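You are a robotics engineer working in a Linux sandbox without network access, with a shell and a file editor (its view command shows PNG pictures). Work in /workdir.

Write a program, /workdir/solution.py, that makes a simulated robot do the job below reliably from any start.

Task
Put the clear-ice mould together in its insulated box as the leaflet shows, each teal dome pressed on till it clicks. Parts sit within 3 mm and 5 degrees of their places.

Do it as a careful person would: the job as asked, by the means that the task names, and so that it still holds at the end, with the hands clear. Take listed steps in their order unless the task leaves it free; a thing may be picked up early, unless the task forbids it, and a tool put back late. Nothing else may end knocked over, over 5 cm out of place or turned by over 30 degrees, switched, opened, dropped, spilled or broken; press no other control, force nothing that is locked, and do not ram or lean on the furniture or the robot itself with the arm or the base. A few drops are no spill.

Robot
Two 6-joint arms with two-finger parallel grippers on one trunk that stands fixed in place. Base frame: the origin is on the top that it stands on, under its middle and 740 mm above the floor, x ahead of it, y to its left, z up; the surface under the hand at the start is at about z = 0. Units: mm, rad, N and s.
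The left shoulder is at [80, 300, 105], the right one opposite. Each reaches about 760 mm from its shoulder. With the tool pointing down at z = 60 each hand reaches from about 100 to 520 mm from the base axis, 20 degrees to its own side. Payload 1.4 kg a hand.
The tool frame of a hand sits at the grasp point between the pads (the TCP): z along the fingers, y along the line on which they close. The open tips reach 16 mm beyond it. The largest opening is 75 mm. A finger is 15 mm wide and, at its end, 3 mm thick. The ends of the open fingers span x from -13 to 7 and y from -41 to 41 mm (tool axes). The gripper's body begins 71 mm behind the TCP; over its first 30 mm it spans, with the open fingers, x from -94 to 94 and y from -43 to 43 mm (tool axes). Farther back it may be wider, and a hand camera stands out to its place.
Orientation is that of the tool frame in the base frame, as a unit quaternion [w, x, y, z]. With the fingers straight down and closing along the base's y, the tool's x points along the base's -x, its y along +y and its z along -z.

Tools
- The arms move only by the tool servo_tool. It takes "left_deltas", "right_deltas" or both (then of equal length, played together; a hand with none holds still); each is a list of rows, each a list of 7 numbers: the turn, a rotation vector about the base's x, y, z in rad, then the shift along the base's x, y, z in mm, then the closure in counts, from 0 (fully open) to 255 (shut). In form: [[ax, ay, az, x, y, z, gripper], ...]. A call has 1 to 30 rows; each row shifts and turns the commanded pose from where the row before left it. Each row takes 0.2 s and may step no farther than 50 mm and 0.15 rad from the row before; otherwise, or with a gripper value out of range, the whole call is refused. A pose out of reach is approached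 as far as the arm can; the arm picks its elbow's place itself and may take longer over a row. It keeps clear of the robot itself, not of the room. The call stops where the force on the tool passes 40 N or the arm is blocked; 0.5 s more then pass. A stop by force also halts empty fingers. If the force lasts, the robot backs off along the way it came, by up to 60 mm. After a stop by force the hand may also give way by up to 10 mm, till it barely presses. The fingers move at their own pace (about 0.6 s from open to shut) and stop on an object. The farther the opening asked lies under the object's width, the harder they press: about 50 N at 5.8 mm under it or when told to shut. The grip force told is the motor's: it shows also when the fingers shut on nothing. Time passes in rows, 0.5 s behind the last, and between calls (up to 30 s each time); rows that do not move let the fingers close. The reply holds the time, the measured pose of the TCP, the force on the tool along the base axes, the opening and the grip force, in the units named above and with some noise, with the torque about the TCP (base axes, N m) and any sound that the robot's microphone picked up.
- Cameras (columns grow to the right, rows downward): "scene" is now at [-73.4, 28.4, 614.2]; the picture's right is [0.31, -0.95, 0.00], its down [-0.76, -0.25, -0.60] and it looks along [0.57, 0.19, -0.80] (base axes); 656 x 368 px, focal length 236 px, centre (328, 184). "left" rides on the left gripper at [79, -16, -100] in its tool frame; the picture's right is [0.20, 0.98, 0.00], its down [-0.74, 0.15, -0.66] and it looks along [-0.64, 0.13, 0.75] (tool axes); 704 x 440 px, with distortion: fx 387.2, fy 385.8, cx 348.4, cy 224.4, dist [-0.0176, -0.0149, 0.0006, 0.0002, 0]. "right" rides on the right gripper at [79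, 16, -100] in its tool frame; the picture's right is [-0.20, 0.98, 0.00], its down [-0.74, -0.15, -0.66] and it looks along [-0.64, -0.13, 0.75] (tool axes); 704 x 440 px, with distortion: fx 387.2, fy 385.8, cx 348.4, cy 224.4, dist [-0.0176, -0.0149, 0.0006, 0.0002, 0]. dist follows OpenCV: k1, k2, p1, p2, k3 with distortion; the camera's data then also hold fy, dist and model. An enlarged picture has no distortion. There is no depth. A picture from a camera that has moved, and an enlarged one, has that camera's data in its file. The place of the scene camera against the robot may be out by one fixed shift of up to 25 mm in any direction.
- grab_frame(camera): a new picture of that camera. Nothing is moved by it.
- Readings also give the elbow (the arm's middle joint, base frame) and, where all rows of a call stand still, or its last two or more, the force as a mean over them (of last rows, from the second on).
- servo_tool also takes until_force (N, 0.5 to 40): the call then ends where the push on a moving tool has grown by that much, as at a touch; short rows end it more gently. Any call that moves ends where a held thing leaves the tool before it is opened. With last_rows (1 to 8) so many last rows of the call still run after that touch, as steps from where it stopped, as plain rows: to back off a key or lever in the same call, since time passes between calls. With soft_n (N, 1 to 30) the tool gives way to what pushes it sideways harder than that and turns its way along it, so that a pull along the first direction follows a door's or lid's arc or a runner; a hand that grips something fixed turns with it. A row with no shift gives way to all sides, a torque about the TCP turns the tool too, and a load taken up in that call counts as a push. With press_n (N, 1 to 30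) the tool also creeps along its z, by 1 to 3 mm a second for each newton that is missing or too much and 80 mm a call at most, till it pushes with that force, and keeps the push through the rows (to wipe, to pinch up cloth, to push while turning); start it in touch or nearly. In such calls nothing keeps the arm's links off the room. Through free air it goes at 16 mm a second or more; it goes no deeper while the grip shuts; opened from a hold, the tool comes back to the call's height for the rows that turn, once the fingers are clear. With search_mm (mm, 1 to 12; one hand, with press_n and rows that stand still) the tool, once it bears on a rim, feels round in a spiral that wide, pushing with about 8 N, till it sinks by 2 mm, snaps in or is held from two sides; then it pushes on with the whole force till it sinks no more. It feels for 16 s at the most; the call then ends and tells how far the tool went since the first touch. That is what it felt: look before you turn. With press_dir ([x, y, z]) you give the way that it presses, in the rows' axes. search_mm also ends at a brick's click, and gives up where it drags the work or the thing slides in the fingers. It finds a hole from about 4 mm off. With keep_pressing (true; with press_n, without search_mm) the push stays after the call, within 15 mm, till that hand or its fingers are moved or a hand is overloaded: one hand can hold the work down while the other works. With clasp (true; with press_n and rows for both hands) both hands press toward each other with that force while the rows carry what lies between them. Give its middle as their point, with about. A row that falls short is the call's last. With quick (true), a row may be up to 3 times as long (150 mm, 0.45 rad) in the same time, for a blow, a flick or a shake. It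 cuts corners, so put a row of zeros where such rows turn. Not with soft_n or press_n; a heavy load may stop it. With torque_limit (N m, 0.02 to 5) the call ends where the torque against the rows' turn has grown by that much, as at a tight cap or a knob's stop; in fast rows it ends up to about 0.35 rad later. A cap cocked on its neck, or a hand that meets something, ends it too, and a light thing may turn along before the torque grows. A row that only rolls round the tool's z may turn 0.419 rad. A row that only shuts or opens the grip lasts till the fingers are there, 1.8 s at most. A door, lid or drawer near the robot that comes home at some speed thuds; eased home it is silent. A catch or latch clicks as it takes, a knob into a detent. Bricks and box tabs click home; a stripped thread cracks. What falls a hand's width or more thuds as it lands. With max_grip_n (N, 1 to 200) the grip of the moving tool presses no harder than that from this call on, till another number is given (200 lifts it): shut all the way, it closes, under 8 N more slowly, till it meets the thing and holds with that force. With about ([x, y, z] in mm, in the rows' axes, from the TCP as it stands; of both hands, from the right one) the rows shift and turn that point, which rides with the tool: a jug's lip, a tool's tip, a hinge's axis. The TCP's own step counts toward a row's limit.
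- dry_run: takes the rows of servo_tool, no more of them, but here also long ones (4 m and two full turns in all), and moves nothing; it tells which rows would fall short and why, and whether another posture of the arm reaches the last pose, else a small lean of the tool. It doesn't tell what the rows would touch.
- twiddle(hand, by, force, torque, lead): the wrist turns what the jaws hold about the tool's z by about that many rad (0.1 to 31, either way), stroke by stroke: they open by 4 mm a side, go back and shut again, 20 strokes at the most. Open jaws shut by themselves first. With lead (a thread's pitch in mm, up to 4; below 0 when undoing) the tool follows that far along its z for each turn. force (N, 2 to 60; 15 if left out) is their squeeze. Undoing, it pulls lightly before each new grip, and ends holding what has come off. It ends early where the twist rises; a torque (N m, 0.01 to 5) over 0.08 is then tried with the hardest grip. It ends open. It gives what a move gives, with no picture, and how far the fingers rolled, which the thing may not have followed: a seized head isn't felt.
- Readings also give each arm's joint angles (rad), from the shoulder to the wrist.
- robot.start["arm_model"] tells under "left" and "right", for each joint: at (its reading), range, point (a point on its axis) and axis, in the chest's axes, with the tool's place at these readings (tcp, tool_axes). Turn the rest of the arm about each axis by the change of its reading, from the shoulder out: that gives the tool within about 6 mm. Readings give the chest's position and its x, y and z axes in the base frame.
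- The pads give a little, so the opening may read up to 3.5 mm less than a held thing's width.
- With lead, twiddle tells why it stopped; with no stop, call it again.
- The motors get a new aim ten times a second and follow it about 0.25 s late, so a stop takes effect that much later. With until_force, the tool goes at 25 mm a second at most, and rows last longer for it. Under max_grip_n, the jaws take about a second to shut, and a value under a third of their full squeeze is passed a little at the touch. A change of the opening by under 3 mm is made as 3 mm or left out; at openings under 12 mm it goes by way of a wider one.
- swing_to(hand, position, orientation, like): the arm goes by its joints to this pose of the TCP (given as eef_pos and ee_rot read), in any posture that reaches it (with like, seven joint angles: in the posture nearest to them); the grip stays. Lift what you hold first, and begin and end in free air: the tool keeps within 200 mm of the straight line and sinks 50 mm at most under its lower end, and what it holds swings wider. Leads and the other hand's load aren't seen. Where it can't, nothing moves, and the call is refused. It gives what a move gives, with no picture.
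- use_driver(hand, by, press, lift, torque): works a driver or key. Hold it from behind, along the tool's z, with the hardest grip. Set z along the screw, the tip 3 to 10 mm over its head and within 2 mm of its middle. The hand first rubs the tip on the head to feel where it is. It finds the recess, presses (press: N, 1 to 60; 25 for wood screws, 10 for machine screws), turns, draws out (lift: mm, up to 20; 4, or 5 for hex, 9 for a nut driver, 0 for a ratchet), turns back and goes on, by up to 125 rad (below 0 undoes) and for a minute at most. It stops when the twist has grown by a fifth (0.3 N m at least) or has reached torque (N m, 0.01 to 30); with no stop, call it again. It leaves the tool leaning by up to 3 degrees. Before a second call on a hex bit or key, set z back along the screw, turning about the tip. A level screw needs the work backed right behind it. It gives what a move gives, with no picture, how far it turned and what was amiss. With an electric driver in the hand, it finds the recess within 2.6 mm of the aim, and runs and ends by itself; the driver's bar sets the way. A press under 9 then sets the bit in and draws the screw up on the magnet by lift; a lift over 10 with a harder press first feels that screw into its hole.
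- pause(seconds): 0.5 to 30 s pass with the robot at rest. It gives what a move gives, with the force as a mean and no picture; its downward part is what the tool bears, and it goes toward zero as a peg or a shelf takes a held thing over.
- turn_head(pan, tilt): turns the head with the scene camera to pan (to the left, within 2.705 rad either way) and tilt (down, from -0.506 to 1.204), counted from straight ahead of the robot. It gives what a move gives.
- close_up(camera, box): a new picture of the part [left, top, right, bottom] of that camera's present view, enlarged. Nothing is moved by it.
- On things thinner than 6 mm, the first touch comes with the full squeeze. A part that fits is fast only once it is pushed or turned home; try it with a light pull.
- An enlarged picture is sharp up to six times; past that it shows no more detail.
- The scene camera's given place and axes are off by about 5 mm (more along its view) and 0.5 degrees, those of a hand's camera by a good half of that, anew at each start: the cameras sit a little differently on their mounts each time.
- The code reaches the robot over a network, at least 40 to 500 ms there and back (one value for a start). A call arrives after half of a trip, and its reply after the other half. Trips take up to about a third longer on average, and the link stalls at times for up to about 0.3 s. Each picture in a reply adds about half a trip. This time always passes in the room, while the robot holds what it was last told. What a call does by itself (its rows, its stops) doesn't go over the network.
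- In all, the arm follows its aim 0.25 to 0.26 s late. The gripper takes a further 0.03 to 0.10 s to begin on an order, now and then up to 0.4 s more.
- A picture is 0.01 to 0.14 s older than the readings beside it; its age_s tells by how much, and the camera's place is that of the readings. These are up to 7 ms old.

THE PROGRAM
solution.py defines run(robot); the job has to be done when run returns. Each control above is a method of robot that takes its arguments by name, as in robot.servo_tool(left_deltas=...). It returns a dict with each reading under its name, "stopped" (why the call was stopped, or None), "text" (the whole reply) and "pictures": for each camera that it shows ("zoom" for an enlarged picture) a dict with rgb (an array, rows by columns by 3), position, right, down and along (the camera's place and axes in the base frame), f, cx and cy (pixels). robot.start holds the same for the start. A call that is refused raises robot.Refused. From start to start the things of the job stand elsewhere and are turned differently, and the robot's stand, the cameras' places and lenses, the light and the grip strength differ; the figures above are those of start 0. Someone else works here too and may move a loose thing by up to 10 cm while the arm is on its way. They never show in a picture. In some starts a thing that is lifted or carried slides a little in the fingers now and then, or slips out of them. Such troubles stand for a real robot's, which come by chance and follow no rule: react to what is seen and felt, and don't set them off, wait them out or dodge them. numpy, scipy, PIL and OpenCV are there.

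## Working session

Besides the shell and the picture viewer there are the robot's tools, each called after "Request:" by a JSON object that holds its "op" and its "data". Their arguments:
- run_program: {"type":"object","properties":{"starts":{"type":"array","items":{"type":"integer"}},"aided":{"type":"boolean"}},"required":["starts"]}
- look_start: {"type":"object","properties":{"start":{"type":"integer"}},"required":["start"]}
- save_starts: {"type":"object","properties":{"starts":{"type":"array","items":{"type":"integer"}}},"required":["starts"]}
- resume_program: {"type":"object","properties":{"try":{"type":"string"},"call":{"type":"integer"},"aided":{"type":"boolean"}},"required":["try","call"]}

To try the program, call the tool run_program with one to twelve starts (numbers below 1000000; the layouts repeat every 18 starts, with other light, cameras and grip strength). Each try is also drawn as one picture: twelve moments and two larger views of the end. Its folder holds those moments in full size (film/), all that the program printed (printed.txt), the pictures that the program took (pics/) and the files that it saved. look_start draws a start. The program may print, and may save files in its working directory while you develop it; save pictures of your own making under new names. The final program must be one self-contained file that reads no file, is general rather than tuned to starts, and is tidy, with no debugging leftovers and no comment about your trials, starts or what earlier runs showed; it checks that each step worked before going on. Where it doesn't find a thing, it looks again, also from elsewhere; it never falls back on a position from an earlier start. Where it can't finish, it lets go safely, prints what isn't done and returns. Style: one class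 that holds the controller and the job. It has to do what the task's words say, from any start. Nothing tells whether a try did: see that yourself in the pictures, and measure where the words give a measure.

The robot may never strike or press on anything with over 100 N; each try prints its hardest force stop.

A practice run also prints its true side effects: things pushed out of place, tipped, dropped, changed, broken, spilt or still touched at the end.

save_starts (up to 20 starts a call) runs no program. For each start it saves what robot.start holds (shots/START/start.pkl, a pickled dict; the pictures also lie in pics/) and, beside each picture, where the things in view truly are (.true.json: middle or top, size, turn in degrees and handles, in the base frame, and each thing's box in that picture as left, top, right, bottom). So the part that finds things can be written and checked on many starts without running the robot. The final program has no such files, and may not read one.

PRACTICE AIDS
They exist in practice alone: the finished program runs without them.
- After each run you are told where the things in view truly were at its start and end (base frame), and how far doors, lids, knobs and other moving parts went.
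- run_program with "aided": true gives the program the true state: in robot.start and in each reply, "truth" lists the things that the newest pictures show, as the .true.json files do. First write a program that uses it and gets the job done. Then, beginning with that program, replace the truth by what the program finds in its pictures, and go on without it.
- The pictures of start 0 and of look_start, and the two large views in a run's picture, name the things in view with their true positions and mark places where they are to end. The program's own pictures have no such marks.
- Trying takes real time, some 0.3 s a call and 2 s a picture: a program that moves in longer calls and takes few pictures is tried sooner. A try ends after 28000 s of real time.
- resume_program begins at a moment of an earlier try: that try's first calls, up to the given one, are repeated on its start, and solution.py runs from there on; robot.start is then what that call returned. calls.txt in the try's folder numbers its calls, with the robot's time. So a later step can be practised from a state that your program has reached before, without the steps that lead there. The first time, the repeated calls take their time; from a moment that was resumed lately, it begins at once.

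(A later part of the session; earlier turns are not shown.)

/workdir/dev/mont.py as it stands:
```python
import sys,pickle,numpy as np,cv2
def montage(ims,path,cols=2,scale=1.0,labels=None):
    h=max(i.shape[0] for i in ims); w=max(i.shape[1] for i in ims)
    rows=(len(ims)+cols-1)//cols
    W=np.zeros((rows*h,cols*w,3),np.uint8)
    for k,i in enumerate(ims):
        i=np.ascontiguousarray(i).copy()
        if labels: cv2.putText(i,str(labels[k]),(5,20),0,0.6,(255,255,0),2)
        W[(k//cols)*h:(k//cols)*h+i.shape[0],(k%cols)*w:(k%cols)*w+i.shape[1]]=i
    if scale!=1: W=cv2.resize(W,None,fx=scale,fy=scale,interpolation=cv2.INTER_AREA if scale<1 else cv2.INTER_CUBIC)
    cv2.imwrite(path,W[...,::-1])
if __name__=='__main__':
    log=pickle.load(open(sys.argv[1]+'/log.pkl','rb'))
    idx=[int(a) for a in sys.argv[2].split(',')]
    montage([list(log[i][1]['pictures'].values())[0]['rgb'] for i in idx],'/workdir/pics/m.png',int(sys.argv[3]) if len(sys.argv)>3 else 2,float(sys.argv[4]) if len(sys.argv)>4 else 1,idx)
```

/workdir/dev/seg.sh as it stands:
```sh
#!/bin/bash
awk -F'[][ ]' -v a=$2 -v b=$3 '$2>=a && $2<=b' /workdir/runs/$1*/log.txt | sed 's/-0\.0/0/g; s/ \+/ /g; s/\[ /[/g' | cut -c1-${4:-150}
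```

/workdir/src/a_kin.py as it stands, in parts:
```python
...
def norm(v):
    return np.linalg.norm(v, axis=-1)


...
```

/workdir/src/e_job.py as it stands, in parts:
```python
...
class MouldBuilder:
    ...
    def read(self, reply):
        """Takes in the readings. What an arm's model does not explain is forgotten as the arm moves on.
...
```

View /workdir/pics/m.png

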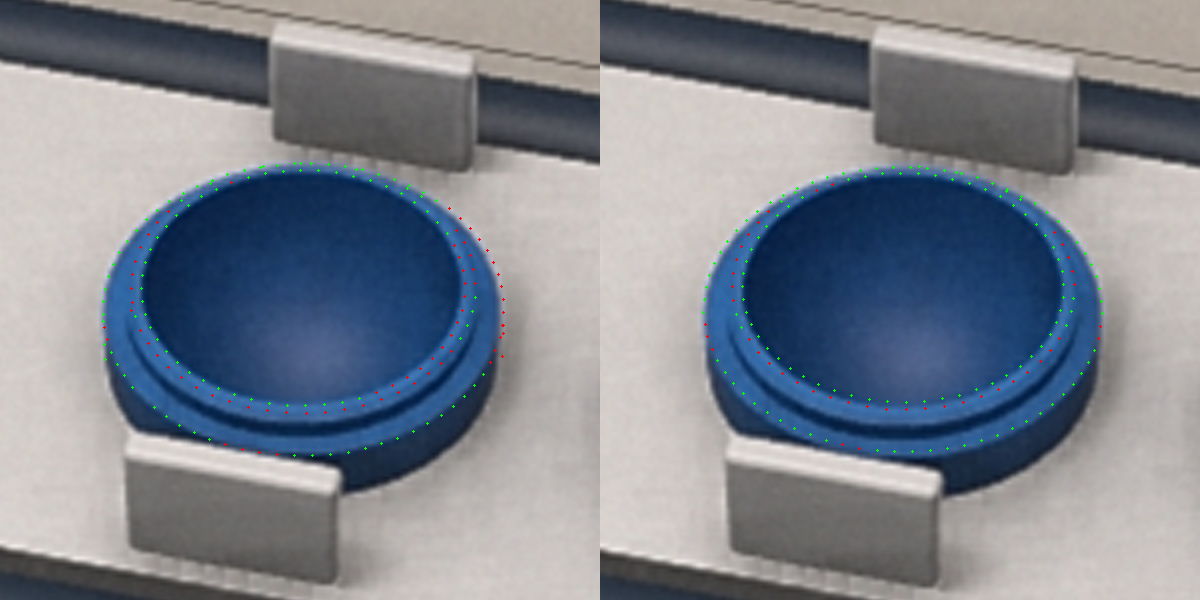

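```bash
cd /workdir; dev/seg.sh 023_start8 393 452 150 | grep -v "box OK\|FOUND" | head -90
```

```text
[393 902] move l 22 z 192.8 e [0.3 0.7 0.8] eq [0 1 -3 -1 2 7] F [0 0 1] gap 67.0 
[393 902] PLAN dome left tilt 42 grip [0. 0. 11.] cost 3.9 (428.5 -206.3 -0.2|-0.1 0.0 0) -> (442.9 176.7 86.2|-0.2 0.2 89.7)
[393 902] plan cpu 0.7
[394 902] o123 scene deck OK 0.90 268 of 297 u2 8.8 d [0. 0.1 0.1] [-1. 1.5 -0.6] (442.3 98.4 72.1|-0.1 0.3 89.8)
[394 902] o123 scene cup OK 0.77 130 of 180 u2 2.2 d [0.6 0.2 -0. ] [-0.1 -0.7 -0.1] (443.3 176.3 58.6|0.4 0.5 89.8)
[396 914] move l 39 z 86.6 e [-1.8 -2.7 1.7] eq [-5 -2 0 -5 -2 -2] F [0 0 1] gap 75.1 
[397 914] o124 left dome OK 0.97 107 of 112 u2 2.2 d [-0.3 -0.1 -0. ] [-2.3 -0.5 2. ] (426.3 -206.0 -0.1|-0.1 0.0 0)
[398 916] move l 6 z 48.0 e [-0.7 0.3 2.2] eq [-1 -5 1 3 2 -1] F [0 1 1] gap 75.1 
[399 916] o125 left dome OK 0.96 124 of 132 u2 0.4 d [-0.1 -0.1 -0. ] [-0.2 0.1 0.7] (426.0 -205.7 0|-0.1 0 0)
[400 919] move l 4 z 18.4 e [0.1 -0.1 -1.4] eq [-1 8 -12 10 2 -2] F [-1 2 0] gap 75.1 
[401 922] grip 0 gap 58.5 dz 0.7
[401 922] TAKE_HOLD True
[402 923] move l 3 (426.6 -207.6 21.4|-0.5 -0.3 0) e [0.4 0.2 3.1] eq [1 -1 -9 9 -2 -2] F [-1 0 -1] gap 58.5 
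[403 925] move l 4 (412.5 -187.4 64.9|-0.4 -0.2 0.1) e [0.3 -0.9 -0.7] eq [-1 4 -3 -2 2 3] F [2 -2 0] gap 58.5 
[404 931] move l 25 (436.3 171.0 115.1|-0.2 1.4 113.7) e [-2.4 0.7 -2.8] eq [3 -2 9 1 -11 -1] F [-1 0 0] gap 58.5 
[405 931] o126 left box FAIL 0.00/0.40 0 of 34 
[405 931] o126 left deck OK 1.00 49 of 49 u2 5.6 d [0.1 0.3 0.1] [-1. -1.9 -1.3] (442.6 98.4 71.9|-0.1 0.3 89.7)
[405 931] o126 left cup OK 0.64/0.71 94 of 174 u2 1.5 d [-0.2 0. -0. ] [0.7 -0.3 -0.2] (443.7 176.4 58.4|0.3 0.5 89.7)
[405 931] o126 left dome held OK 0.98 80 of 82 u2 0.2 d [-0.2 -0.3 0. ] [-0.1 0.2 0.6] (434.4 171.0 117.2|-0.5 0.9 113.6)
[406 935] move l 6 (445.0 176.4 99.7|-1.4 1.7 113.9) e [0.9 -0.2 1. ] eq [0 -1 -1 -3 3 2] F [1 -1 0] gap 58.5 
[407 937] move l 1 (442.9 176.4 99.2|-1.0 1.6 113.9) e [-1.3 -0.4 -0.3] eq [-1 0 0 5 -4 2] F [1 -2 -1] gap 58.5 
[408 938] move l 1 (444.3 176.0 99.6|-1.2 1.8 113.8) e [0.6 -0.4 0.1] eq [0 -1 0 -4 -1 -2] F [1 0 0] gap 58.5 
[409 938] o127 left box WIDE 0.00/0.83 20 of 24 u2 6.3 d [0. -0. -1.5] [16.4 -7.2 0.2] (451.2 115.2 0.6|-0.2 0.2 88.2)
[409 938] o127 left deck FAIL 0.29/0.35 29 of 100 u2 4.4 d [-0.1 0.1 -1.8] [-0.4 3.9 0.5] 
[409 938] o127 left cup FAIL 0.00 0 of 25 
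[409 938] o127 left dome held OK 0.99 81 of 82 u2 0.2 d [-0.2 -0.1 0. ] [0. -0. 0.] (444.3 175.8 99.5|-1.4 1.7 113.8)
[410 942] move l 5 (452.7 193.0 96.6|-1.2 1.3 112.4) e [-0.6 0.3 -2.1] eq [-1 -1 9 -6 3 6] F [2 -1 0] gap 58.5 
[411 943] move l 1 (453.2 192.6 96.9|-1.3 1.3 112.3) e [-0. -0.2 -1.6] eq [-1 5 0 0 1 -3] F [1 -1 0] gap 58.5 
[412 943] o128 left deck FAIL 0.00/0.48 0 of 50 
[412 943] o128 left cup FAIL 0.00/0.40 0 of 83 
[412 943] o128 left dome held OK 0.98 91 of 93 u2 0.1 d [-0. -0. 0.] [-0.1 0.1 0. ] (452.9 192.2 96.2|-1.2 1.3 112.3)
[413 946] move l 1 (453.0 191.8 98.7|-1.5 1.6 112.2) e [-0.5 -1.6 -0.5] eq [-1 0 0 1 -8 1] F [2 -1 0] gap 58.5 
[414 948] move l 1 (453.3 192.5 98.7|-1.6 1.4 112.3) e [-0.2 -0.7 -0.6] eq [0 1 0 0 -5 1] F [0 -1 0] gap 58.5 
[415 949] move l 1 (453.3 192.6 98.7|-1.6 1.4 112.3) e [-0.2 -0.8 -0.4] eq [0 0 0 0 -6 1] F [0 0 -1] gap 58.5 
[416 950] move l 1 (453.3 192.5 98.8|-1.6 1.4 112.3) e [-0.2 -0.8 -0.3] eq [0 0 0 0 -6 1] F [0 0 -1] gap 58.5 
[417 951] move l 1 (453.3 192.5 98.8|-1.6 1.4 112.3) e [-0.2 -0.8 -0.4] eq [0 0 0 0 -6 1] F [0 0 0] gap 58.5 
[418 953] move l 1 (453.3 192.5 98.8|-1.6 1.4 112.3) e [-0.2 -0.8 -0.4] eq [0 0 0 0 -6 1] F [0 -1 -1] gap 58.5 
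[419 953] o129 left box FAIL 0.50/0.64 20 of 40 u2 0.1 d [0. -0. 0.1] [-0.2 -0.1 -0. ] 
[419 953] o129 left deck FAIL 0.00/0.00 0 of 49 
[419 953] o129 left cup FAIL 0.00/0.35 0 of 100 
[419 953] o129 left dome held OK 0.98 91 of 93 u2 0.1 d [-0. 0. -0.] [-0. 0. 0.] (453.3 192.5 98.8|-1.6 1.4 112.3)
[420 956] move l 1 (453.4 192.5 98.9|-1.6 1.5 112.3) e [-0.2 -0.9 -0.3] eq [0 0 0 0 -6 1] F [0 0 0] gap 58.5 
[421 957] move l 1 (453.4 192.7 98.9|-1.7 1.4 112.3) e [-0.2 -0.7 -0.4] eq [0 0 0 0 -4 1] F [0 0 0] gap 58.5 
[422 959] move l 1 (453.4 192.7 99.0|-1.7 1.4 112.3) e [-0.2 -0.8 -0.3] eq [0 0 0 0 -5 1] F [0 0 1] gap 58.5 
[423 960] move l 1 (453.4 192.7 99.0|-1.7 1.4 112.3) e [-0.1 -0.7 -0.3] eq [0 0 0 0 -5 1] F [-1 0 -2] gap 58.5 
[424 961] move l 1 (453.5 192.7 99.1|-1.7 1.4 112.3) e [-0.1 -0.7 -0.2] eq [0 0 0 0 -4 1] F [0 1 0] gap 58.5 
[425 962] move l 1 (453.5 192.7 99.1|-1.7 1.4 112.3) e [-0.1 -0.7 -0.3] eq [0 0 0 -1 -4 1] F [0 1 0] gap 58.5 
[426 962] o130 left deck FAIL 0.37/0.48 17 of 46 u2 1.8 d [0. -0.1 0.1] [-0.6 -0.2 -0.4] 
[426 962] o130 left cup FAIL 0.00/0.38 0 of 104 
[426 962] o130 left dome held OK 0.99 93 of 94 u2 0.0 d [-0. -0. -0.] [0. 0. -0.] (453.5 192.8 99.0|-1.7 1.4 112.3)
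[427 966] move l 1 (453.3 192.9 99.1|-1.7 1.4 112.3) e [-0.2 -0.5 -0.2] eq [0 0 0 0 -3 0] F [1 0 -1] gap 58.5 
[428 967] move l 1 (453.3 192.9 99.1|-1.7 1.4 112.3) e [-0.2 -0.5 -0.2] eq [0 0 0 0 -3 0] F [1 0 -1] gap 58.5 
[429 968] move l 1 (453.4 192.9 99.1|-1.7 1.4 112.3) e [-0.1 -0.5 -0.2] eq [0 0 0 0 -3 0] F [0 0 0] gap 58.5 
[430 969] move l 1 (453.4 192.9 99.2|-1.7 1.4 112.3) e [-0.1 -0.5 -0.1] eq [0 0 0 0 -3 0] F [0 1 0] gap 58.5 
[431 970] move l 1 (453.5 192.8 99.2|-1.7 1.4 112.3) e [0. -0.5 -0.2] eq [0 1 -1 0 -3 0] F [0 0 0] gap 58.5 
[432 972] move l 1 (453.5 192.8 99.2|-1.7 1.4 112.3) e [-0. -0.5 -0.2] eq [0 0 0 -1 -3 1] F [0 0 -1] gap 58.5 
[433 974] move l 4 (453.3 192.8 90.2|-0.9 0.5 112.3) e [-0.4 -0.8 2.1] eq [-2 -7 2 -2 0 0] F [-1 1 2] gap 58.5 
[434 975] move l 1 (453.2 192.7 90.1|-0.9 0.5 112.3) e [-0.1 -0. 2.7] eq [0 -7 1 -1 0 0] F [0 0 3] gap 58.5 
[434 975] LOWER True
[434 975] PUT True
[435 976] move l 1 (452.8 191.9 88.2|-0.6 0.5 112.2) e [-0.4 -0.9 5.9] eq [-1 -17 1 -1 -5 0] F [0 0 9] gap 58.5 push 6
[436 977] move l 1 (452.6 192.4 86.5|-0.5 0 112.2) e [-0.8 -1.2 4.2] eq [-4 -11 0 2 1 0] F [-3 0 14] gap 58.1 push 10
[437 979] move l 1 (452.6 192.6 85.8|-0.4 -0.1 112.3) e [-0.6 -0.2 3.4] eq [-1 -9 0 2 0 0] F [-1 1 17] gap 58.1 push 13
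[438 980] move l 1 (452.3 192.1 84.9|-0.2 -0.2 112.2) e [-1.1 -1.2 2.4] eq [-3 -5 -2 6 -2 0] F [-2 1 20] gap 58.1 push 17
[439 981] move l 1 (452.4 194.3 77.8|0.3 -0.7 112.7) e [-0.3 1.9 -4.7] eq [4 8 5 -1 -1 7] F [0 2 23] gap 58.1 push 20
[440 982] move l 1 (452.9 193.0 79.9|0.2 -0.5 112.5) e [-0.5 -1. -2.7] eq [-1 6 0 2 -4 5] F [2 0 20] gap 58.1 push 24
[441 984] move l 1 (451.7 193.9 77.9|0.3 -0.6 112.4) e [-1.4 0.6 -4.4] eq [1 2 12 -7 -3 0] F [2 -1 22] gap 58.1 push 28
[442 985] move l 1 (451.4 193.5 77.3|0.4 -0.6 112.3) e [-1.6 0.1 -5. ] eq [1 3 12 -7 -6 0] F [2 1 23] gap 58.1 push 31
[443 986] move l 1 (455.9 193.1 83.7|-0.9 -0.1 112.5) e [4. -0.2 6.5] eq [-1 -6 -10 -5 13 2] F [0 -2 6] gap 58.1 push 4
[443 986] PRESS False
[444 988] move l 1 z 102.8 e [0.8 1.1 1.4] eq [1 -1 -2 0 5 0] F [-1 -1 2] gap 58.1 
[445 989] grip 67 gap 67.0 dz 0
[446 991] move l 3 z 122.6 e [-0.6 -0.9 -2.6] eq [-1 1 7 -5 -3 2] F [0 0 -2] gap 67.0 
[447 993] move l 4 z 169.9 e [-1.4 -1.5 1.7] eq [-3 -11 8 -7 -6 -3] F [-2 1 -1] gap 67.0 
[447 993] LET_GO None
[448 993] o131 left box FAIL 0.00/0.44 0 of 42 
[448 993] o131 left deck FAIL 0.00/0.00 0 of 34 
[448 993] o131 left cup FAIL 0.00 0 of 25 
[448 993] o131 left dome OK 0.67/0.71 58 of 104 u2 6.3 d [0.3 0.1 -0.1] [-1. -2.6 -1.7] (456.0 193.8 86.7|0.1 0.2 88.4)
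[449 1000] move l 21 z 192.9 e [0.4 0.4 0.8] eq [-1 -1 -2 -2 2 5] F [0 0 0] gap 67.0 
[450 1000] o132 scene box FAIL 0.26/0.53 53 of 203 u2 0.7 d [0. -0. -0.3] [-0.7 0.6 0. ] 
[450 1000] o132 scene deck FAIL 0.22/0.40 63 of 284 u2 0.6 d [0. 0. 0.1] [-0.6 -0.7 0.1] 
[450 1000] o132 scene cup FAIL 0.00/0.00 0 of 45 
[450 1000] o132 scene dome FAIL 0.42/0.40 43 of 115 u2 1.0 d [0. 0.1 -0. ] [0.1 0.7 -0.3] 
[450 1000] SEATED True (0 0 -0.2|0.3)
[450 1000] PLAN dome left tilt 18 grip [0. 0. 11.] cost 4.9 (456.0 193.8 86.7|0.1 0.2 88.4) -> (456.0 193.8 86.9|-0.2 0.2 88.5)
[450 1000] plan cpu 0.6
[451 1000] o133 scene box FAIL 0.24/0.52 50 of 205 u2 0.6 d [0. -0. -0.2] [-0.5 0.7 -0. ] 
[451 1000] o133 scene deck FAIL 0.19/0.40 52 of 281 u2 0.8 d [0. -0. -0.] [1.3 -0.3 0. ] 
[451 1000] o133 scene cup FAIL 0.00/0.00 0 of 39 
```

```bash
cd /workdir/runs; grep -H " WIDE " 018*/log.txt 019*/log.txt 021*/log.txt 023*/log.txt | sed -E 's/\/log.txt:/ /; s/_start/ /; s/ +/ /g; s/\[ /[/g; s/-0\. /0 /g' > /tmp/wide.txt; wc -l /tmp/wide.txt; awk '{c=$6=="scene"?"scene":"hand"; k=$7; if($0~/held/)k=k" held"; n[c" "k]++}END{for(i in n)print n[i],i}' /tmp/wide.txt | sort -k2; grep " box " /tmp/wide.txt | cut -d'(' -f1 | cut -c1-130
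```

```text
245 /tmp/wide.txt
38 hand box
40 hand cup
1 hand cup held
72 hand deck
20 hand dome
3 hand dome held
2 hand long
1 hand vent held
7 scene box
19 scene cup
15 scene deck
9 scene dome
16 scene long
1 scene long held
1 scene vent
018 10 [200 317] o073 right box WIDE 0.56/0.80 43 of 54 u2 2.4 d [-0.3 -0.2 -1.6] [1.6 3.3 2.6] 
018 10 [208 330] o075 right box WIDE 0.49/0.92 97 of 105 u2 0.6 d [0 0 1.3] [-0.4 -2. -0.2] 
018 14 [13 37] o006 left box WIDE 0.67/0.85 207 of 243 u2 6.6 d [-1.5 4.6 2. ] [-10.3 -11.5 16.5] 
018 4 [239 381] o082 left box WIDE 0.57/0.75 43 of 57 u2 0.4 d [0 0. 0.9] [-0.1 -2.9 0.1] 
018 8 [8 22] o004 right box WIDE 0.50/0.70 119 of 170 u2 12.3 d [-2.5 -6.7 -2. ] [61.6 -19.7 44.5] 
018 8 [411 794] o123 right box WIDE 0.51/0.75 86 of 114 u2 1.3 d [-0.2 0. -0.8] [-0.3 -7.4 0.5] 
018 8 [467 908] o136 left box WIDE 0.59/0.76 34 of 45 u2 0.5 d [0. 0 0.] [0.2 4.7 -0.1] 
018 8 [526 1007] o143 left box WIDE 0.55/0.80 35 of 44 u2 0.2 d [0. 0 0.1] [0.6 2.9 0 ] 
018 9 [58 110] o034 left box WIDE 0.61/0.78 175 of 225 u2 13.3 d [-0.1 0.1 -0.1] [0 0.1 1.9] 
019 19 [411 682] o121 right box WIDE 0.53/0.72 36 of 50 u2 0.1 d [0 0 0.] [2.1 -0.2 0. ] 
019 20 [225 333] o077 right box WIDE 0.64/0.86 63 of 73 u2 0.6 d [0 -0.1 -1.1] [0.6 -1.5 0.3] 
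019 20 [231 344] o078 right box WIDE 0.57/0.78 94 of 121 u2 1.7 d [0.1 0.2 1.1] [-1.3 0.5 -1.5] 
021 36 [508 825] o138 left box WIDE 0.67/0.94 45 of 48 u2 1.9 d [0.1 -0.1 0.6] [0.1 -0.2 -1.3] 
021 36 [519 839] o140 left box WIDE 0.49/0.70 30 of 43 u2 0.8 d [0 0. 1.6] [2.2 -2.1 0. ] 
021 36 [529 854] o142 left box WIDE 0.42/0.93 54 of 58 u2 1.6 d [-0.1 0. -2.1] [-0.9 1.6 0.6] 
021 40 [305 484] o096 right box WIDE 0.72/0.89 55 of 62 u2 0.1 d [0.1 0 0.4] [-1.4 0.3 -0.1] 
021 40 [433 674] o119 left box WIDE 0.60/0.76 29 of 38 u2 4.2 d [0 0 1.4] [-12.4 -7.3 0 ] 
021 40 [473 743] o125 left box WIDE 0.31/0.98 54 of 55 u2 4.5 d [0.1 -0.1 -1.4] [12.6 7.8 -0.3] 
021 44 [288 540] o097 right box WIDE 0.69/0.88 83 of 94 u2 3.1 d [0. -0.3 -0.3] [7. -1.6 1.2] 
021 44 [309 568] o100 right box WIDE 0.57/0.94 89 of 95 u2 5.4 d [0.2 0.1 -0.2] [4.6 -1.7 -2.2] 
021 44 [329 603] o101 scene box WIDE 0.27/0.67 145 of 217 u2 1.2 d [0. 0 0.2] [-7.6 2.7 0. ] 
021 46 [304 454] o109 right box WIDE 0.74/0.96 71 of 74 u2 0.9 d [-0.1 0. -1. ] [0.3 -2.6 -0.1] 
021 46 [314 473] o112 scene box WIDE 0.60/0.79 144 of 182 u2 0.5 d [0. 0. 0.8] [-0.1 2.4 0.1] 
021 46 [536 854] o167 left box WIDE 0.62/0.87 45 of 52 u2 0.4 d [0. 0. 0.5] [0.7 -2.1 -0.3] 
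021 50 [421 818] o120 right box WIDE 0.58/0.80 44 of 55 u2 0.0 d [0. 0. -0.] [-1.3 0.1 0. ] 
021 63 [176 300] o065 scene box WIDE 0.67/0.90 57 of 63 u2 0.1 d [0 0 -0.6] [-0.3 -1.1 0. ] 
021 63 [193 320] o068 left box WIDE 0.74/0.98 53 of 54 u2 0.6 d [0 0 -1.5] [-1.2 -1.8 0. ] 
021 63 [195 328] o069 scene box WIDE 0.37/0.69 88 of 127 u2 1.2 d [0. 0. 2.] [0.9 2.5 0.1] 
021 63 [589 1075] o167 left box WIDE 0.57/0.73 54 of 74 u2 0.3 d [0. 0 -0.7] [2.6 0.9 0.1] 
023 0 [354 741] o114 right box WIDE 0.49/0.65 49 of 75 u2 4.6 d [0.2 0.1 0 ] [-1.2 -7. -2.1] 
023 0 [382 820] o119 right box WIDE 0.65/0.96 45 of 47 u2 1.5 d [0 -0.1 -0.2] [1.4 8.2 0.7] 
023 1 [128 321] o053 right box WIDE 0.48/0.83 59 of 71 u2 1.6 d [0 0 1.1] [-6.9 -1. 0.9] 
023 1 [130 326] o054 right box WIDE 0.68/0.87 65 of 75 u2 4.7 d [-0.2 -0.3 -0.7] [-4.8 1.5 2.4] 
023 1 [142 351] o057 scene box WIDE 0.33/0.78 141 of 180 u2 3.0 d [0. 0. -0.3] [10.9 -0.5 0.3] 
023 10 [294 593] o101 left box WIDE 0.72/0.90 35 of 39 u2 0.1 d [0. 0 0.4] [0.9 0.7 0 ] 
023 14 [66 126] o030 left box WIDE 0.74/0.90 91 of 101 u2 1.2 d [-0.1 0.2 0.3] [0.8 -0.5 0.3] 
023 14 [165 361] o064 right box WIDE 0.65/0.91 49 of 54 u2 1.5 d [0. -0.1 0 ] [1.3 0.4 0.3] 
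023 2 [279 560] o090 left box WIDE 0.72/1.00 41 of 41 u2 1.1 d [0.1 -0.1 0.2] [-0.7 -0.6 -0.9] 
023 4 [98 200] o042 right box WIDE 0.63/0.85 64 of 75 u2 3.8 d [0.1 -0.3 0.4] [-4. 2.8 2.6] 
023 4 [110 221] o045 scene box WIDE 0.40/0.66 119 of 179 u2 0.9 d [0. 0. -0.8] [5.2 -2.1 0.1] 
023 5 [177 419] o069 right box WIDE 0.00/0.73 27 of 37 u2 1.3 d [0. 0.1 1. ] [-7.5 -0.4 -0.3] 
023 5 [186 432] o071 right box WIDE 0.00/0.68 25 of 37 u2 0.1 d [0. 0. 0.1] [-2.2 0.7 0 ] 
023 5 [195 451] o073 scene box WIDE 0.35/0.77 141 of 182 u2 1.5 d [0. 0. -0.4] [6.9 1.2 0.3] 
023 8 [409 938] o127 left box WIDE 0.00/0.83 20 of 24 u2 6.3 d [0. 0 -1.5] [16.4 -7.2 0.2] 
023 8 [461 1010] o140 left box WIDE 0.32/0.72 54 of 75 u2 5.4 d [0. 0 1.3] [-16.2 5.8 -0.2] 
```

```bash
cd /workdir/dev; python3 - <<'P'
import cv2,glob
from mont import montage
L=[('023_start8',126),('023_start8',127),('023_start5',69),('023_start1',53),('021_start40',119),('021_start44',97)]
montage([cv2.imread('/workdir/runs/%s/o%03d.jpg'%a)[...,::-1] for a in L],'/workdir/pics/m.png',2,1,['%s %d'%a for a in L])
P
```

```text
(no output)
```

View /workdir/pics/m.png

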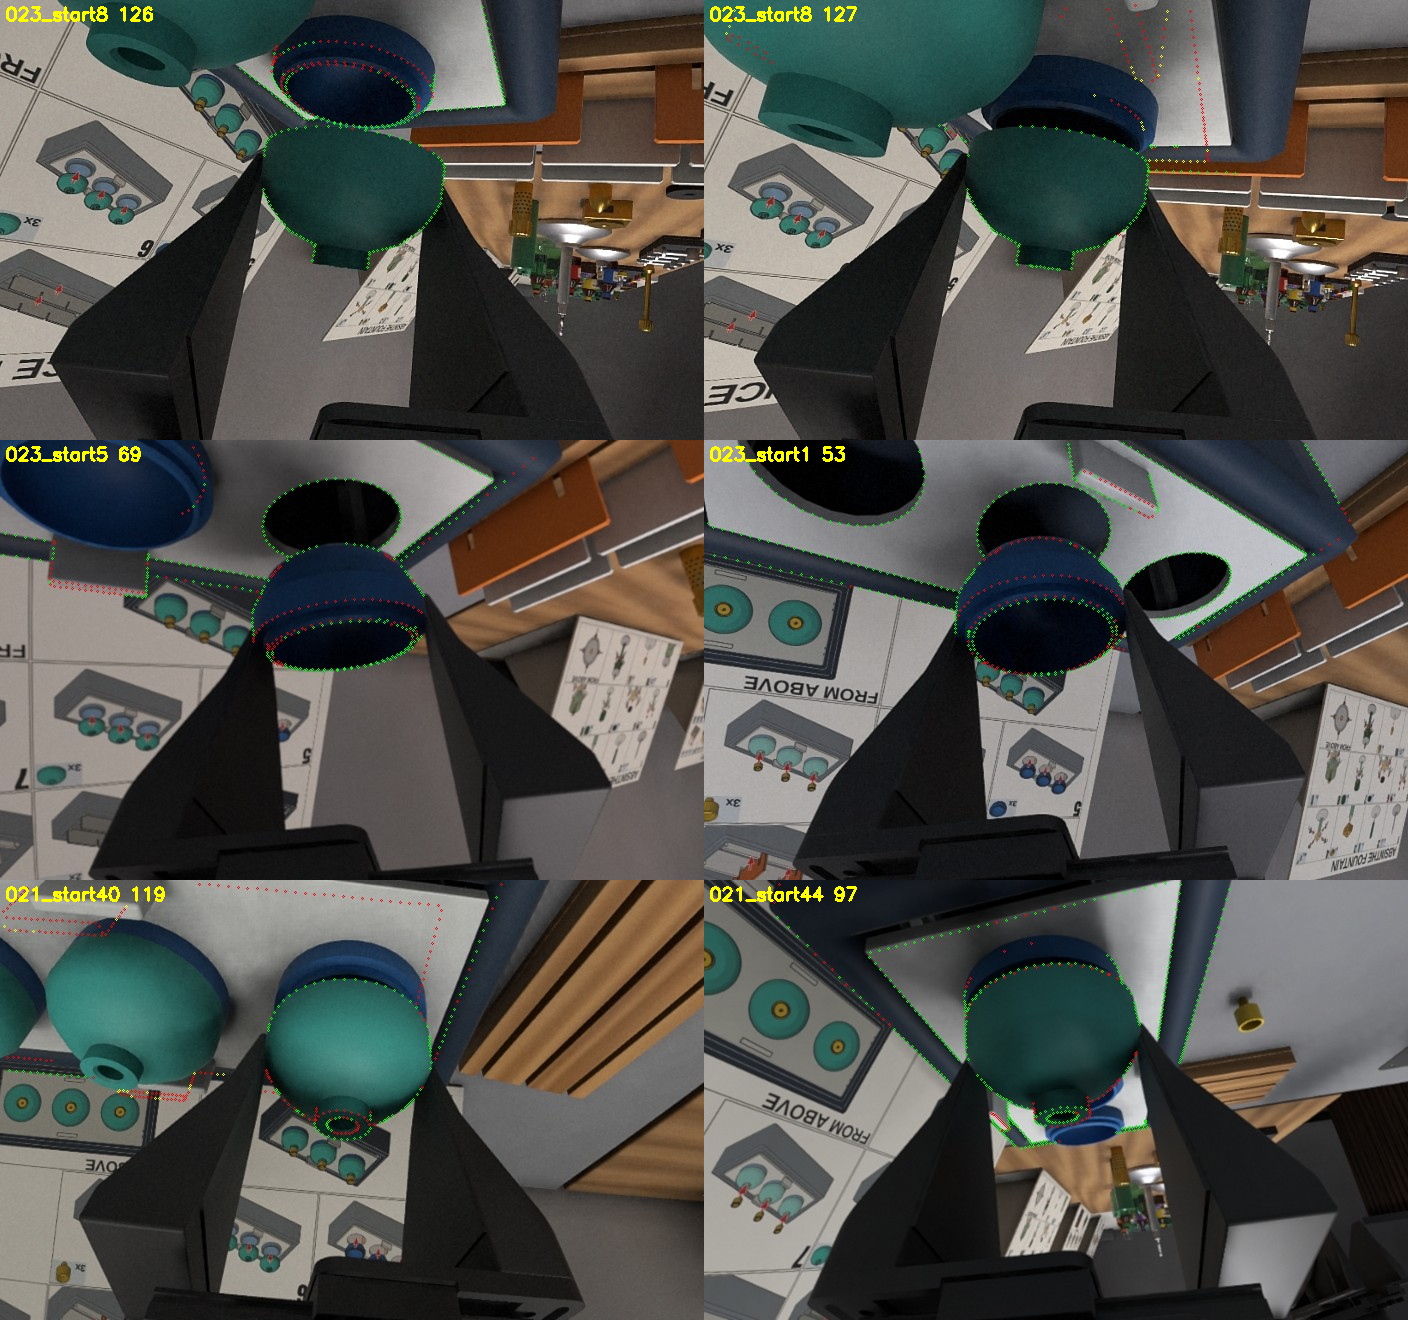

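```bash
cd /workdir/runs; cat > ../dev/w1.py <<'P'
import re,glob,sys,numpy as np
for f in sorted(sum((glob.glob('/workdir/runs/%s*/log.txt'%r) for r in sys.argv[1:]),[])):
    L=open(f).read().split('\n'); boxwide=-99
    for i,l in enumerate(L):
        m=re.match(r'\[(\d+) \d+\] +o(\d+) (\w+) (\w+)( baffle)? +(held)? *WIDE (\S+) (\d+) of (\d+) u2 (\S+) d \[(.*?)\] \[(.*?)\] \((\S+) (\S+) (\S+)\|',l)
        if not m: continue
        if m[4]=='box': boxwide=int(m[1]); continue
        r,t=np.array(m[11].split(),float),np.array(m[12].split(),float)
        if float(m[15])<8 and not m[6]: continue
        if np.linalg.norm(t)>2.6 or abs(r).max()>1.6: print(f.split('/')[-2].replace('_start',' '),m[1],'o'+m[2],m[3],m[4],m[6] or '',m[7],m[8],r,t,'afterbox' if int(m[1])-boxwide<25 else '')
P
python3 ../dev/w1.py 018 019 021 023 | sed 's/ \+/ /g; s/\[ /[/g; s/-0\. /0 /g'
```

```text
018 0 480 o127 right deck 0.41/0.91 103 [-1.6 -1.6 1.7] [-0.1 2.9 -1.5] 
018 0 482 o128 scene deck 0.52/0.96 277 [1.2 1.2 -1.2] [0.2 -3.2 0.7] 
018 10 197 o072 right deck 0.29/0.87 285 [0.1 -0.1 -0.1] [-0.1 3.7 0. ] 
018 10 200 o073 right deck 0.25/0.85 275 [0.3 0.2 1.5] [-1.3 -3.5 -1.3] afterbox
018 10 429 o122 left deck 0.72/0.90 73 [-2.5 -0.1 0.2] [-0.3 1.4 0.5] 
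018 17 475 o136 scene cup 0.71/0.91 33 [-1.1 0.7 0. ] [0.9 -2.5 -0.4] 
018 2 176 o062 scene long 0.70/0.94 282 [3.5 0.1 -0.1] [-0.3 3.6 0.2] 
018 2 224 o075 right deck 0.29/0.89 302 [0 0.1 0.2] [-0.3 3.6 0.5] 
018 2 228 o076 right deck 0.54/0.86 286 [-0.2 -0.1 -0.2] [0.1 -2.6 0.1] 
018 2 296 o095 left deck 0.70/0.88 126 [-3.1 1. -1.3] [0.5 2.5 -0.3] 
018 2 359 o107 left deck 0.63/1.00 51 [-1.9 -0.3 0.1] [-1.4 2.1 1.5] 
018 4 317 o101 left cup 0.58/0.78 49 [2.5 0.1 0 ] [-0.9 -0.4 6.3] 
018 4 403 o118 left deck 0.72/0.88 76 [-1.9 -0.3 0.3] [-1.1 1.5 0.1] 
018 4 417 o121 scene cup 0.00/0.75 22 [-1.3 1.3 0 ] [0.1 -2.8 0.4] 
018 4 428 o125 left deck 0.55/0.75 73 [-2.9 -0.1 0.1] [-0.6 2.5 0.8] 
018 4 428 o125 left dome 0.28/0.87 74 [2.4 -0.1 0. ] [0 -4.5 -2. ] 
018 4 433 o126 left cup 0.00/0.78 32 [0.7 0.6 0. ] [0. -3.6 -1.3] 
018 4 433 o126 left dome 0.58/0.77 92 [-0.4 -0.4 0. ] [0 4.3 1.4] 
018 4 457 o133 left deck 0.73/0.92 79 [-2.4 0.3 -0.2] [-0.1 -0.2 -1.5] 
018 4 457 o133 left dome 0.27/0.87 92 [2. 0. 0.] [-1.1 -1.7 1.1] 
018 4 477 o139 scene dome 0.74/0.90 70 [-0.7 -0.7 0. ] [1.5 -2.1 -1.8] 
018 6 185 o062 scene long 0.75/0.96 285 [3.2 0 0. ] [-0.4 3. -0.2] 
018 6 186 o063 scene long 0.71/0.95 283 [2.8 -0.1 0. ] [-0.9 2.5 -0.3] 
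018 6 291 o093 scene cup 0.62/0.85 145 [0.5 -0.3 0. ] [-0.5 -4.8 -3.6] 
018 8 360 o118 right deck 0.22/0.73 82 [-4.5 -0.7 0.4] [1.6 3.5 -1.4] 
018 8 367 o119 right deck 0.53/0.93 74 [-1.8 0.5 -1. ] [2.3 0.2 -0.9] 
018 8 367 o119 right dome held 0.49/0.68 85 [-0.7 -4.5 -0.6] [-2.6 -1.4 -0.4] 
018 8 374 o120 right cup 0.00/0.88 37 [2.5 0.7 0. ] [1.1 0.9 0.7] 
018 8 381 o121 right deck 0.46/0.89 146 [0.4 -0.6 0.4] [4. -7.2 4. ] 
018 8 388 o122 right dome held 0.27/0.69 84 [-4.2 10. 0.7] [-1. -0.6 1.5] 
018 8 419 o126 right deck 0.27/0.72 158 [-4.1 0 0.8] [0.1 7.9 -1. ] afterbox
018 8 467 o136 left deck 0.43/0.83 122 [0 0.1 0 ] [-0.1 -4.5 0.2] afterbox
018 8 755 o178 right deck 0.25/0.68 80 [-4. 1.1 0.1] [5.1 3.4 -4.6] 
018 8 762 o179 right deck 0.66/0.91 107 [-0.9 -1.1 -0.4] [4.6 -0.8 2.1] 
018 8 776 o181 right deck 0.48/0.93 154 [0.1 -0.1 0.3] [4.2 -4.3 1.3] 
018 8 783 o182 right deck 0.53/0.72 111 [0 0. -0.1] [-2.1 3.8 -0.4] 
018 8 796 o183 right deck 0.48/0.70 145 [-4.9 -0.1 -0.4] [11.7 -1.1 3.9] 
018 8 803 o184 right deck 0.22/0.70 116 [-0.3 0.1 0.1] [-2.4 4.4 -5.1] 
018 8 836 o188 right deck 0.28/0.67 101 [-4. 1.4 -0.1] [3.9 6.5 -2.7] 
018 9 351 o110 left cup 0.00/1.00 32 [1.4 0.6 0. ] [-1.8 0.4 7. ] 
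018 9 351 o110 left dome 0.38/0.88 76 [-1.2 -0.5 0. ] [1.1 -0.1 -7. ] 
018 9 354 o111 scene cup 0.31/0.86 52 [-0.8 0.1 0. ] [1.5 -0.5 -3.5] 
018 9 354 o111 scene dome 0.18/0.92 81 [0.1 -0.3 0. ] [-0.2 -3.7 1.6] 
018 9 435 o127 scene cup 0.00/0.89 24 [-0.7 -0.5 0. ] [-0.1 -3. -0.7] 
019 19 192 o065 scene long 0.72/0.98 292 [4.3 0.1 -0.2] [-0.3 3.3 -0.8] 
019 19 429 o124 right deck 0.65/0.83 78 [-1.4 -0.8 0.6] [-1.9 3.1 -0.7] afterbox
019 19 431 o125 scene deck 0.54/0.91 238 [1.1 0.8 -0.7] [2. -2.7 0.8] afterbox
019 21 208 o075 scene cup 0.46/0.84 145 [0.8 0.1 0. ] [0.1 -3. -4.3] 
019 21 237 o082 left deck 0.37/0.80 209 [-0.1 0 0. ] [1.3 3.8 -2.4] 
019 21 239 o083 scene deck 0.40/0.92 333 [0.5 0. 0. ] [0.1 -2.7 2. ] 
019 21 276 o094 left deck 0.69/0.97 102 [-2.8 -0.4 0.4] [-1.2 2.1 0.7] 
019 21 393 o117 left deck 0.30/0.78 63 [-2.6 0.3 -0.3] [-0.5 0.8 0.1] 
019 21 393 o117 left dome 0.31/0.95 90 [1.9 -0.3 0. ] [-0.1 -2.3 0. ] 
019 21 431 o127 left deck 0.62/0.95 95 [-1.7 0.2 -0.2] [-0.4 -0.8 -0.8] 
019 23 169 o059 scene long 0.73/0.97 293 [3.8 -0.1 0.1] [-1.2 3.3 -0.3] 
019 23 426 o124 scene cup 0.00/0.90 30 [-1. 0.7 0. ] [0.1 -3.2 -0.7] 
019 25 416 o123 scene cup 0.00/0.89 25 [-1.4 0.5 0 ] [0.8 -3.1 -0.4] 
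019 26 140 o053 scene long 0.71/0.95 304 [1.4 0.2 -0.2] [-0.7 2.4 0.9] 
019 26 163 o059 left long 0.73/0.98 274 [-1.8 -0.1 0.2] [0. -1.8 0. ] 
019 26 186 o064 scene long 0.70/0.96 283 [1.8 0.2 -0.1] [-0.2 2.4 0.6] 
019 26 381 o109 left cup 0.22/0.75 82 [-0.5 0.1 0. ] [-1.5 -2.1 -0.5] 
019 27 373 o112 left cup 0.00/1.00 33 [-0.8 0.6 0 ] [-1.7 1.9 6.4] 
019 27 373 o112 left dome 0.23/0.87 79 [1. -0.5 0. ] [0.9 -1.2 -6.9] 
019 27 376 o113 scene dome 0.24/0.93 82 [-0.3 -0.1 -0.1] [1.3 -3.8 -0.9] 
019 27 523 o145 left dome 0.69/0.99 50 [0.9 0.3 0 ] [-0.4 -0.5 -3.5] 
019 27 526 o146 scene dome 0.33/0.95 45 [-0.5 -0.1 0 ] [1.1 -4.3 -0.6] 
019 27 586 o161 scene cup 0.00/0.75 16 [0.2 -0.6 0. ] [1.6 -6.3 5.9] 
019 27 586 o161 scene dome 0.35/0.85 74 [-0.7 0.3 0 ] [-0.4 3.4 -7.8] 
019 29 134 o051 scene long 0.75/0.94 303 [3.3 0 0.1] [-1. 3. -0.3] 
019 29 152 o057 left long 0.74/0.94 227 [-3.9 0.1 -0.3] [-0.1 -3.7 0.3] 
019 29 165 o059 scene long 0.68/0.94 271 [3.7 -0.1 0.1] [-0.3 4. 0.3] 
019 29 166 o060 scene long 0.67/0.92 282 [3.2 -0.2 0.3] [-0.9 3.4 0.2] 
019 29 483 o136 scene cup 0.54/0.86 22 [-0.2 0.6 0. ] [0.6 -2.6 -0.4] 
019 30 132 o062 scene long 0.71/0.92 275 [1.6 0. -0.1] [-0.8 2.4 1.1] 
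019 30 133 o063 scene long 0.74/0.93 276 [1.5 0. -0.1] [-0.5 2.5 1. ] 
019 30 264 o102 left deck 0.58/0.89 256 [-0.1 0.1 0 ] [-2. 0.8 -2.5] 
019 30 266 o103 scene deck 0.11/0.95 333 [-0.2 -0.2 0 ] [0.4 0.8 3.9] 
019 30 359 o125 left deck 0.65/0.81 100 [-1.7 -0.1 0.1] [0.6 2. -0.1] 
019 30 404 o132 left cup 0.58/1.00 35 [1.8 0.1 0 ] [-2.3 0.4 8.1] 
019 30 404 o132 left dome 0.38/0.73 73 [-1.8 0.1 0 ] [1.7 -0.3 -7.4] 
019 30 406 o133 scene cup 0.26/0.75 42 [-1.9 -1.2 0 ] [2.1 1.3 -2.2] 
019 30 406 o133 scene dome 0.26/0.91 69 [1.2 0.6 0 ] [1.2 -6.4 0. ] 
019 30 481 o150 scene deck 0.21/0.92 223 [-0.4 0.1 -0.1] [-1.2 -1.1 2.2] 
019 33 453 o135 left dome 0.31/0.66 68 [2.3 2.9 0 ] [8.7 -1.7 0.1] 
019 45 215 o074 right deck 0.38/0.90 308 [-0.3 0.2 0.4] [-0.6 3.1 1. ] 
019 45 365 o110 scene dome 0.43/0.92 73 [-0.2 0 0. ] [1. -3.5 -1.2] 
019 45 631 o170 right dome 0.61/0.85 70 [2.5 1.8 0. ] [-1. 2.8 1.3] 
021 36 343 o109 right cup 0.47/0.67 41 [1.1 -0.5 0 ] [-0.4 -1.2 6.6] 
021 36 346 o110 right cup 0.36/0.66 70 [-1.8 0.8 0 ] [0. 0 -6.9] 
021 36 523 o141 left deck 0.48/0.66 48 [-0.6 -0.1 -1.2] [3.1 4.8 2.7] afterbox
021 36 523 o141 left dome 0.65/0.93 93 [0.2 0.3 -0.1] [-2.9 -3.7 -2.4] afterbox
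021 40 364 o105 left cup 0.57/0.85 52 [2.1 -0.6 0. ] [-0.5 -0.2 7.1] 
021 40 440 o120 left cup 0.00/0.65 62 [0.1 0.4 0.1] [12. 5.6 0.6] afterbox
021 40 443 o121 left cup 0.61/0.76 47 [4.1 -0.3 0 ] [0. 0 7.7] afterbox
021 40 460 o122 scene deck 0.21/0.72 227 [0. -0.1 -1.4] [13.4 6.2 0.1] 
021 40 473 o125 left deck 0.00/0.68 78 [-1.3 1. 0.1] [-12. -6.4 -0.5] afterbox
021 40 486 o128 scene deck 0.42/0.92 265 [0. 0. 0.2] [0.8 -2.4 0.9] afterbox
021 42 169 o058 scene long 0.71/0.98 287 [3.8 -0.1 0.1] [0.1 3.3 -0.3] 
021 42 170 o059 scene long 0.70/0.97 307 [3.2 -0.1 0.1] [-1. 4.6 1.4] 
021 42 313 o097 right cup 0.39/0.80 47 [0.6 1.6 0 ] [0.6 -0.3 7.2] 
021 44 156 o060 scene long 0.71/0.96 288 [2.3 0. 0. ] [-0.3 2.7 0.4] 
021 44 157 o061 scene long 0.68/0.96 307 [1.9 0. 0. ] [-1.1 2.8 0.8] 
021 44 288 o097 right cup 0.00/0.81 37 [-1.7 2.3 0 ] [-0.4 -0.1 1.5] afterbox
021 46 136 o064 scene long held 0.71/0.93 294 [0.4 -0.5 0 ] [-10.3 0.6 0.6] 
021 46 536 o167 left deck 0.41/0.68 59 [-0.8 -0.4 0 ] [-2.8 1.4 -0.6] afterbox
021 50 429 o122 right deck 0.68/0.93 91 [-0.6 -0.8 0.8] [2.8 0.1 -0.2] afterbox
021 52 432 o128 left deck 0.65/0.85 68 [-2.5 0. 0 ] [0.3 1.5 0.4] 
021 53 407 o114 left deck 0.71/0.89 124 [-1.8 -0.1 0.2] [0.3 -0.2 1.2] 
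021 61 302 o106 right cup 0.45/0.67 35 [0.8 2.6 0. ] [-0.3 -0.1 0.1] 
021 63 193 o068 left deck 0.40/0.90 244 [-3.2 0.3 1.5] [2.7 3.3 4.1] afterbox
021 63 195 o069 scene deck 0.38/0.97 456 [-0.1 -0.2 -1.9] [-1.8 -3.5 -0.5] afterbox
021 63 197 o070 left deck 0.35/0.87 388 [-3.3 0.1 -0.6] [0.6 0 3. ] afterbox
021 63 371 o116 left cup 0.46/0.67 75 [-0.6 -0.3 0. ] [1.5 -1.8 -1.4] 
021 63 454 o132 left deck 0.73/0.89 106 [-2.2 0.7 -0.6] [0.7 -0.1 -0.1] 
021 63 469 o137 right dome 0.45/0.91 53 [0.4 0.2 0. ] [0.3 0.8 -2.5] 
021 63 482 o140 right dome 0.53/0.99 61 [1.5 1.1 0. ] [-0.1 0.2 -3.9] 
021 63 485 o141 scene dome 0.00/0.97 41 [-0.2 -0.7 0. ] [0.4 -4.7 -0.4] 
021 63 544 o158 left vent held 0.41/0.74 35 [0. 17.9 0. ] [-6.6 0.1 1.7] 
021 63 589 o167 left deck 0.42/0.94 73 [0.4 -0.1 0.9] [-0.8 -1.3 -2.8] afterbox
021 63 663 o191 left dome 0.74/0.99 41 [-0.3 -0.4 0 ] [-2.4 0.4 -4.9] 
021 63 665 o192 scene dome 0.00/0.93 43 [-0.3 0. 0. ] [2.8 -5.1 0.8] 
023 0 76 o036 scene deck 0.55/0.96 391 [-0.3 0.1 -0.1] [2.3 -0.5 -1.5] 
023 0 140 o057 right deck 0.61/0.92 334 [0 0 -0.2] [0.9 1.4 -2.5] 
023 0 323 o108 right cup 0.48/0.66 36 [1.9 1.2 0 ] [-0.4 0.2 0.1] 
023 0 354 o114 right deck 0.12/0.83 128 [-0.2 -0.3 0.1] [0.9 7.3 0.9] afterbox
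023 0 357 o115 right deck 0.50/0.68 79 [-0.2 -1.1 -0.6] [0.2 -1.8 1.9] afterbox
023 1 81 o036 right deck 0.44/0.97 137 [-0.3 -0.3 0.1] [2.9 5.1 3.8] 
023 1 84 o037 scene deck 0.47/0.90 389 [0.2 0.4 -0.1] [-2.3 -4.8 -5.8] 
023 1 128 o053 right deck 0.28/0.92 245 [-0.3 0 -1.2] [9. 0.1 0.2] afterbox
023 1 140 o056 right deck 0.10/0.85 216 [0. 0.3 -0.4] [13.2 1.6 -2.6] afterbox
023 1 142 o057 scene deck 0.21/0.87 391 [-0.1 -0.2 0.3] [-12. -2.1 -0.2] afterbox
023 1 208 o074 left deck 0.18/0.86 285 [-0.1 0 0.1] [0.5 3. -1.9] 
023 1 210 o075 scene deck 0.28/0.89 334 [0. -0.1 0 ] [0.4 -3.1 -0.7] 
023 11 364 o122 right cup 0.52/0.69 81 [-0.6 -0.2 0. ] [2.2 -0.7 -1.4] 
023 2 164 o059 right cup held 0.68/0.85 50 [-3.8 0.3 0.1] [-0.3 -1.5 1.2] 
023 2 276 o089 left cup 0.46/0.74 46 [0.7 -1.2 0 ] [-0.3 -0.3 6.8] 
023 2 285 o091 left cup 0.44/0.66 60 [-0.8 1.8 0 ] [-0.7 -0.2 -7.2] afterbox
023 2 312 o096 left cup 0.40/0.68 76 [-0.5 -0.4 0. ] [1.7 -1.7 -1.9] 
023 2 315 o097 left cup 0.47/0.72 41 [0.9 0.9 0 ] [0. 0.1 8.1] 
023 2 395 o115 left cup 0.56/0.77 45 [4.7 -0.4 0 ] [0. 0.8 6.8] 
023 4 80 o036 right deck 0.56/0.91 299 [0. -0.7 1.1] [-2.2 7.4 2.6] 
023 4 94 o041 right deck 0.60/0.91 271 [0.2 -0.5 1.3] [-7.1 2.6 1.7] 
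023 4 98 o042 right deck 0.70/0.89 289 [0.2 0.1 -0.4] [5.1 -2. -1.1] afterbox
023 4 135 o052 scene cup 0.63/0.81 130 [0.8 0.1 0 ] [1.5 -3.1 -3.4] 
023 5 177 o069 right deck 0.28/0.72 116 [0.2 -0.4 -0.4] [8.4 -0.8 -0.5] afterbox
023 5 193 o072 right deck 0.36/0.69 96 [-0.2 -0.7 -0.8] [9.2 2.6 -1.9] afterbox
023 5 195 o073 scene deck 0.49/0.83 333 [0.1 0.7 0.7] [-7.8 -2.9 -0.4] afterbox
023 8 134 o054 scene cup 0.52/0.76 128 [-0.2 -0.3 0. ] [-1.2 -3.8 -4.6] 
```

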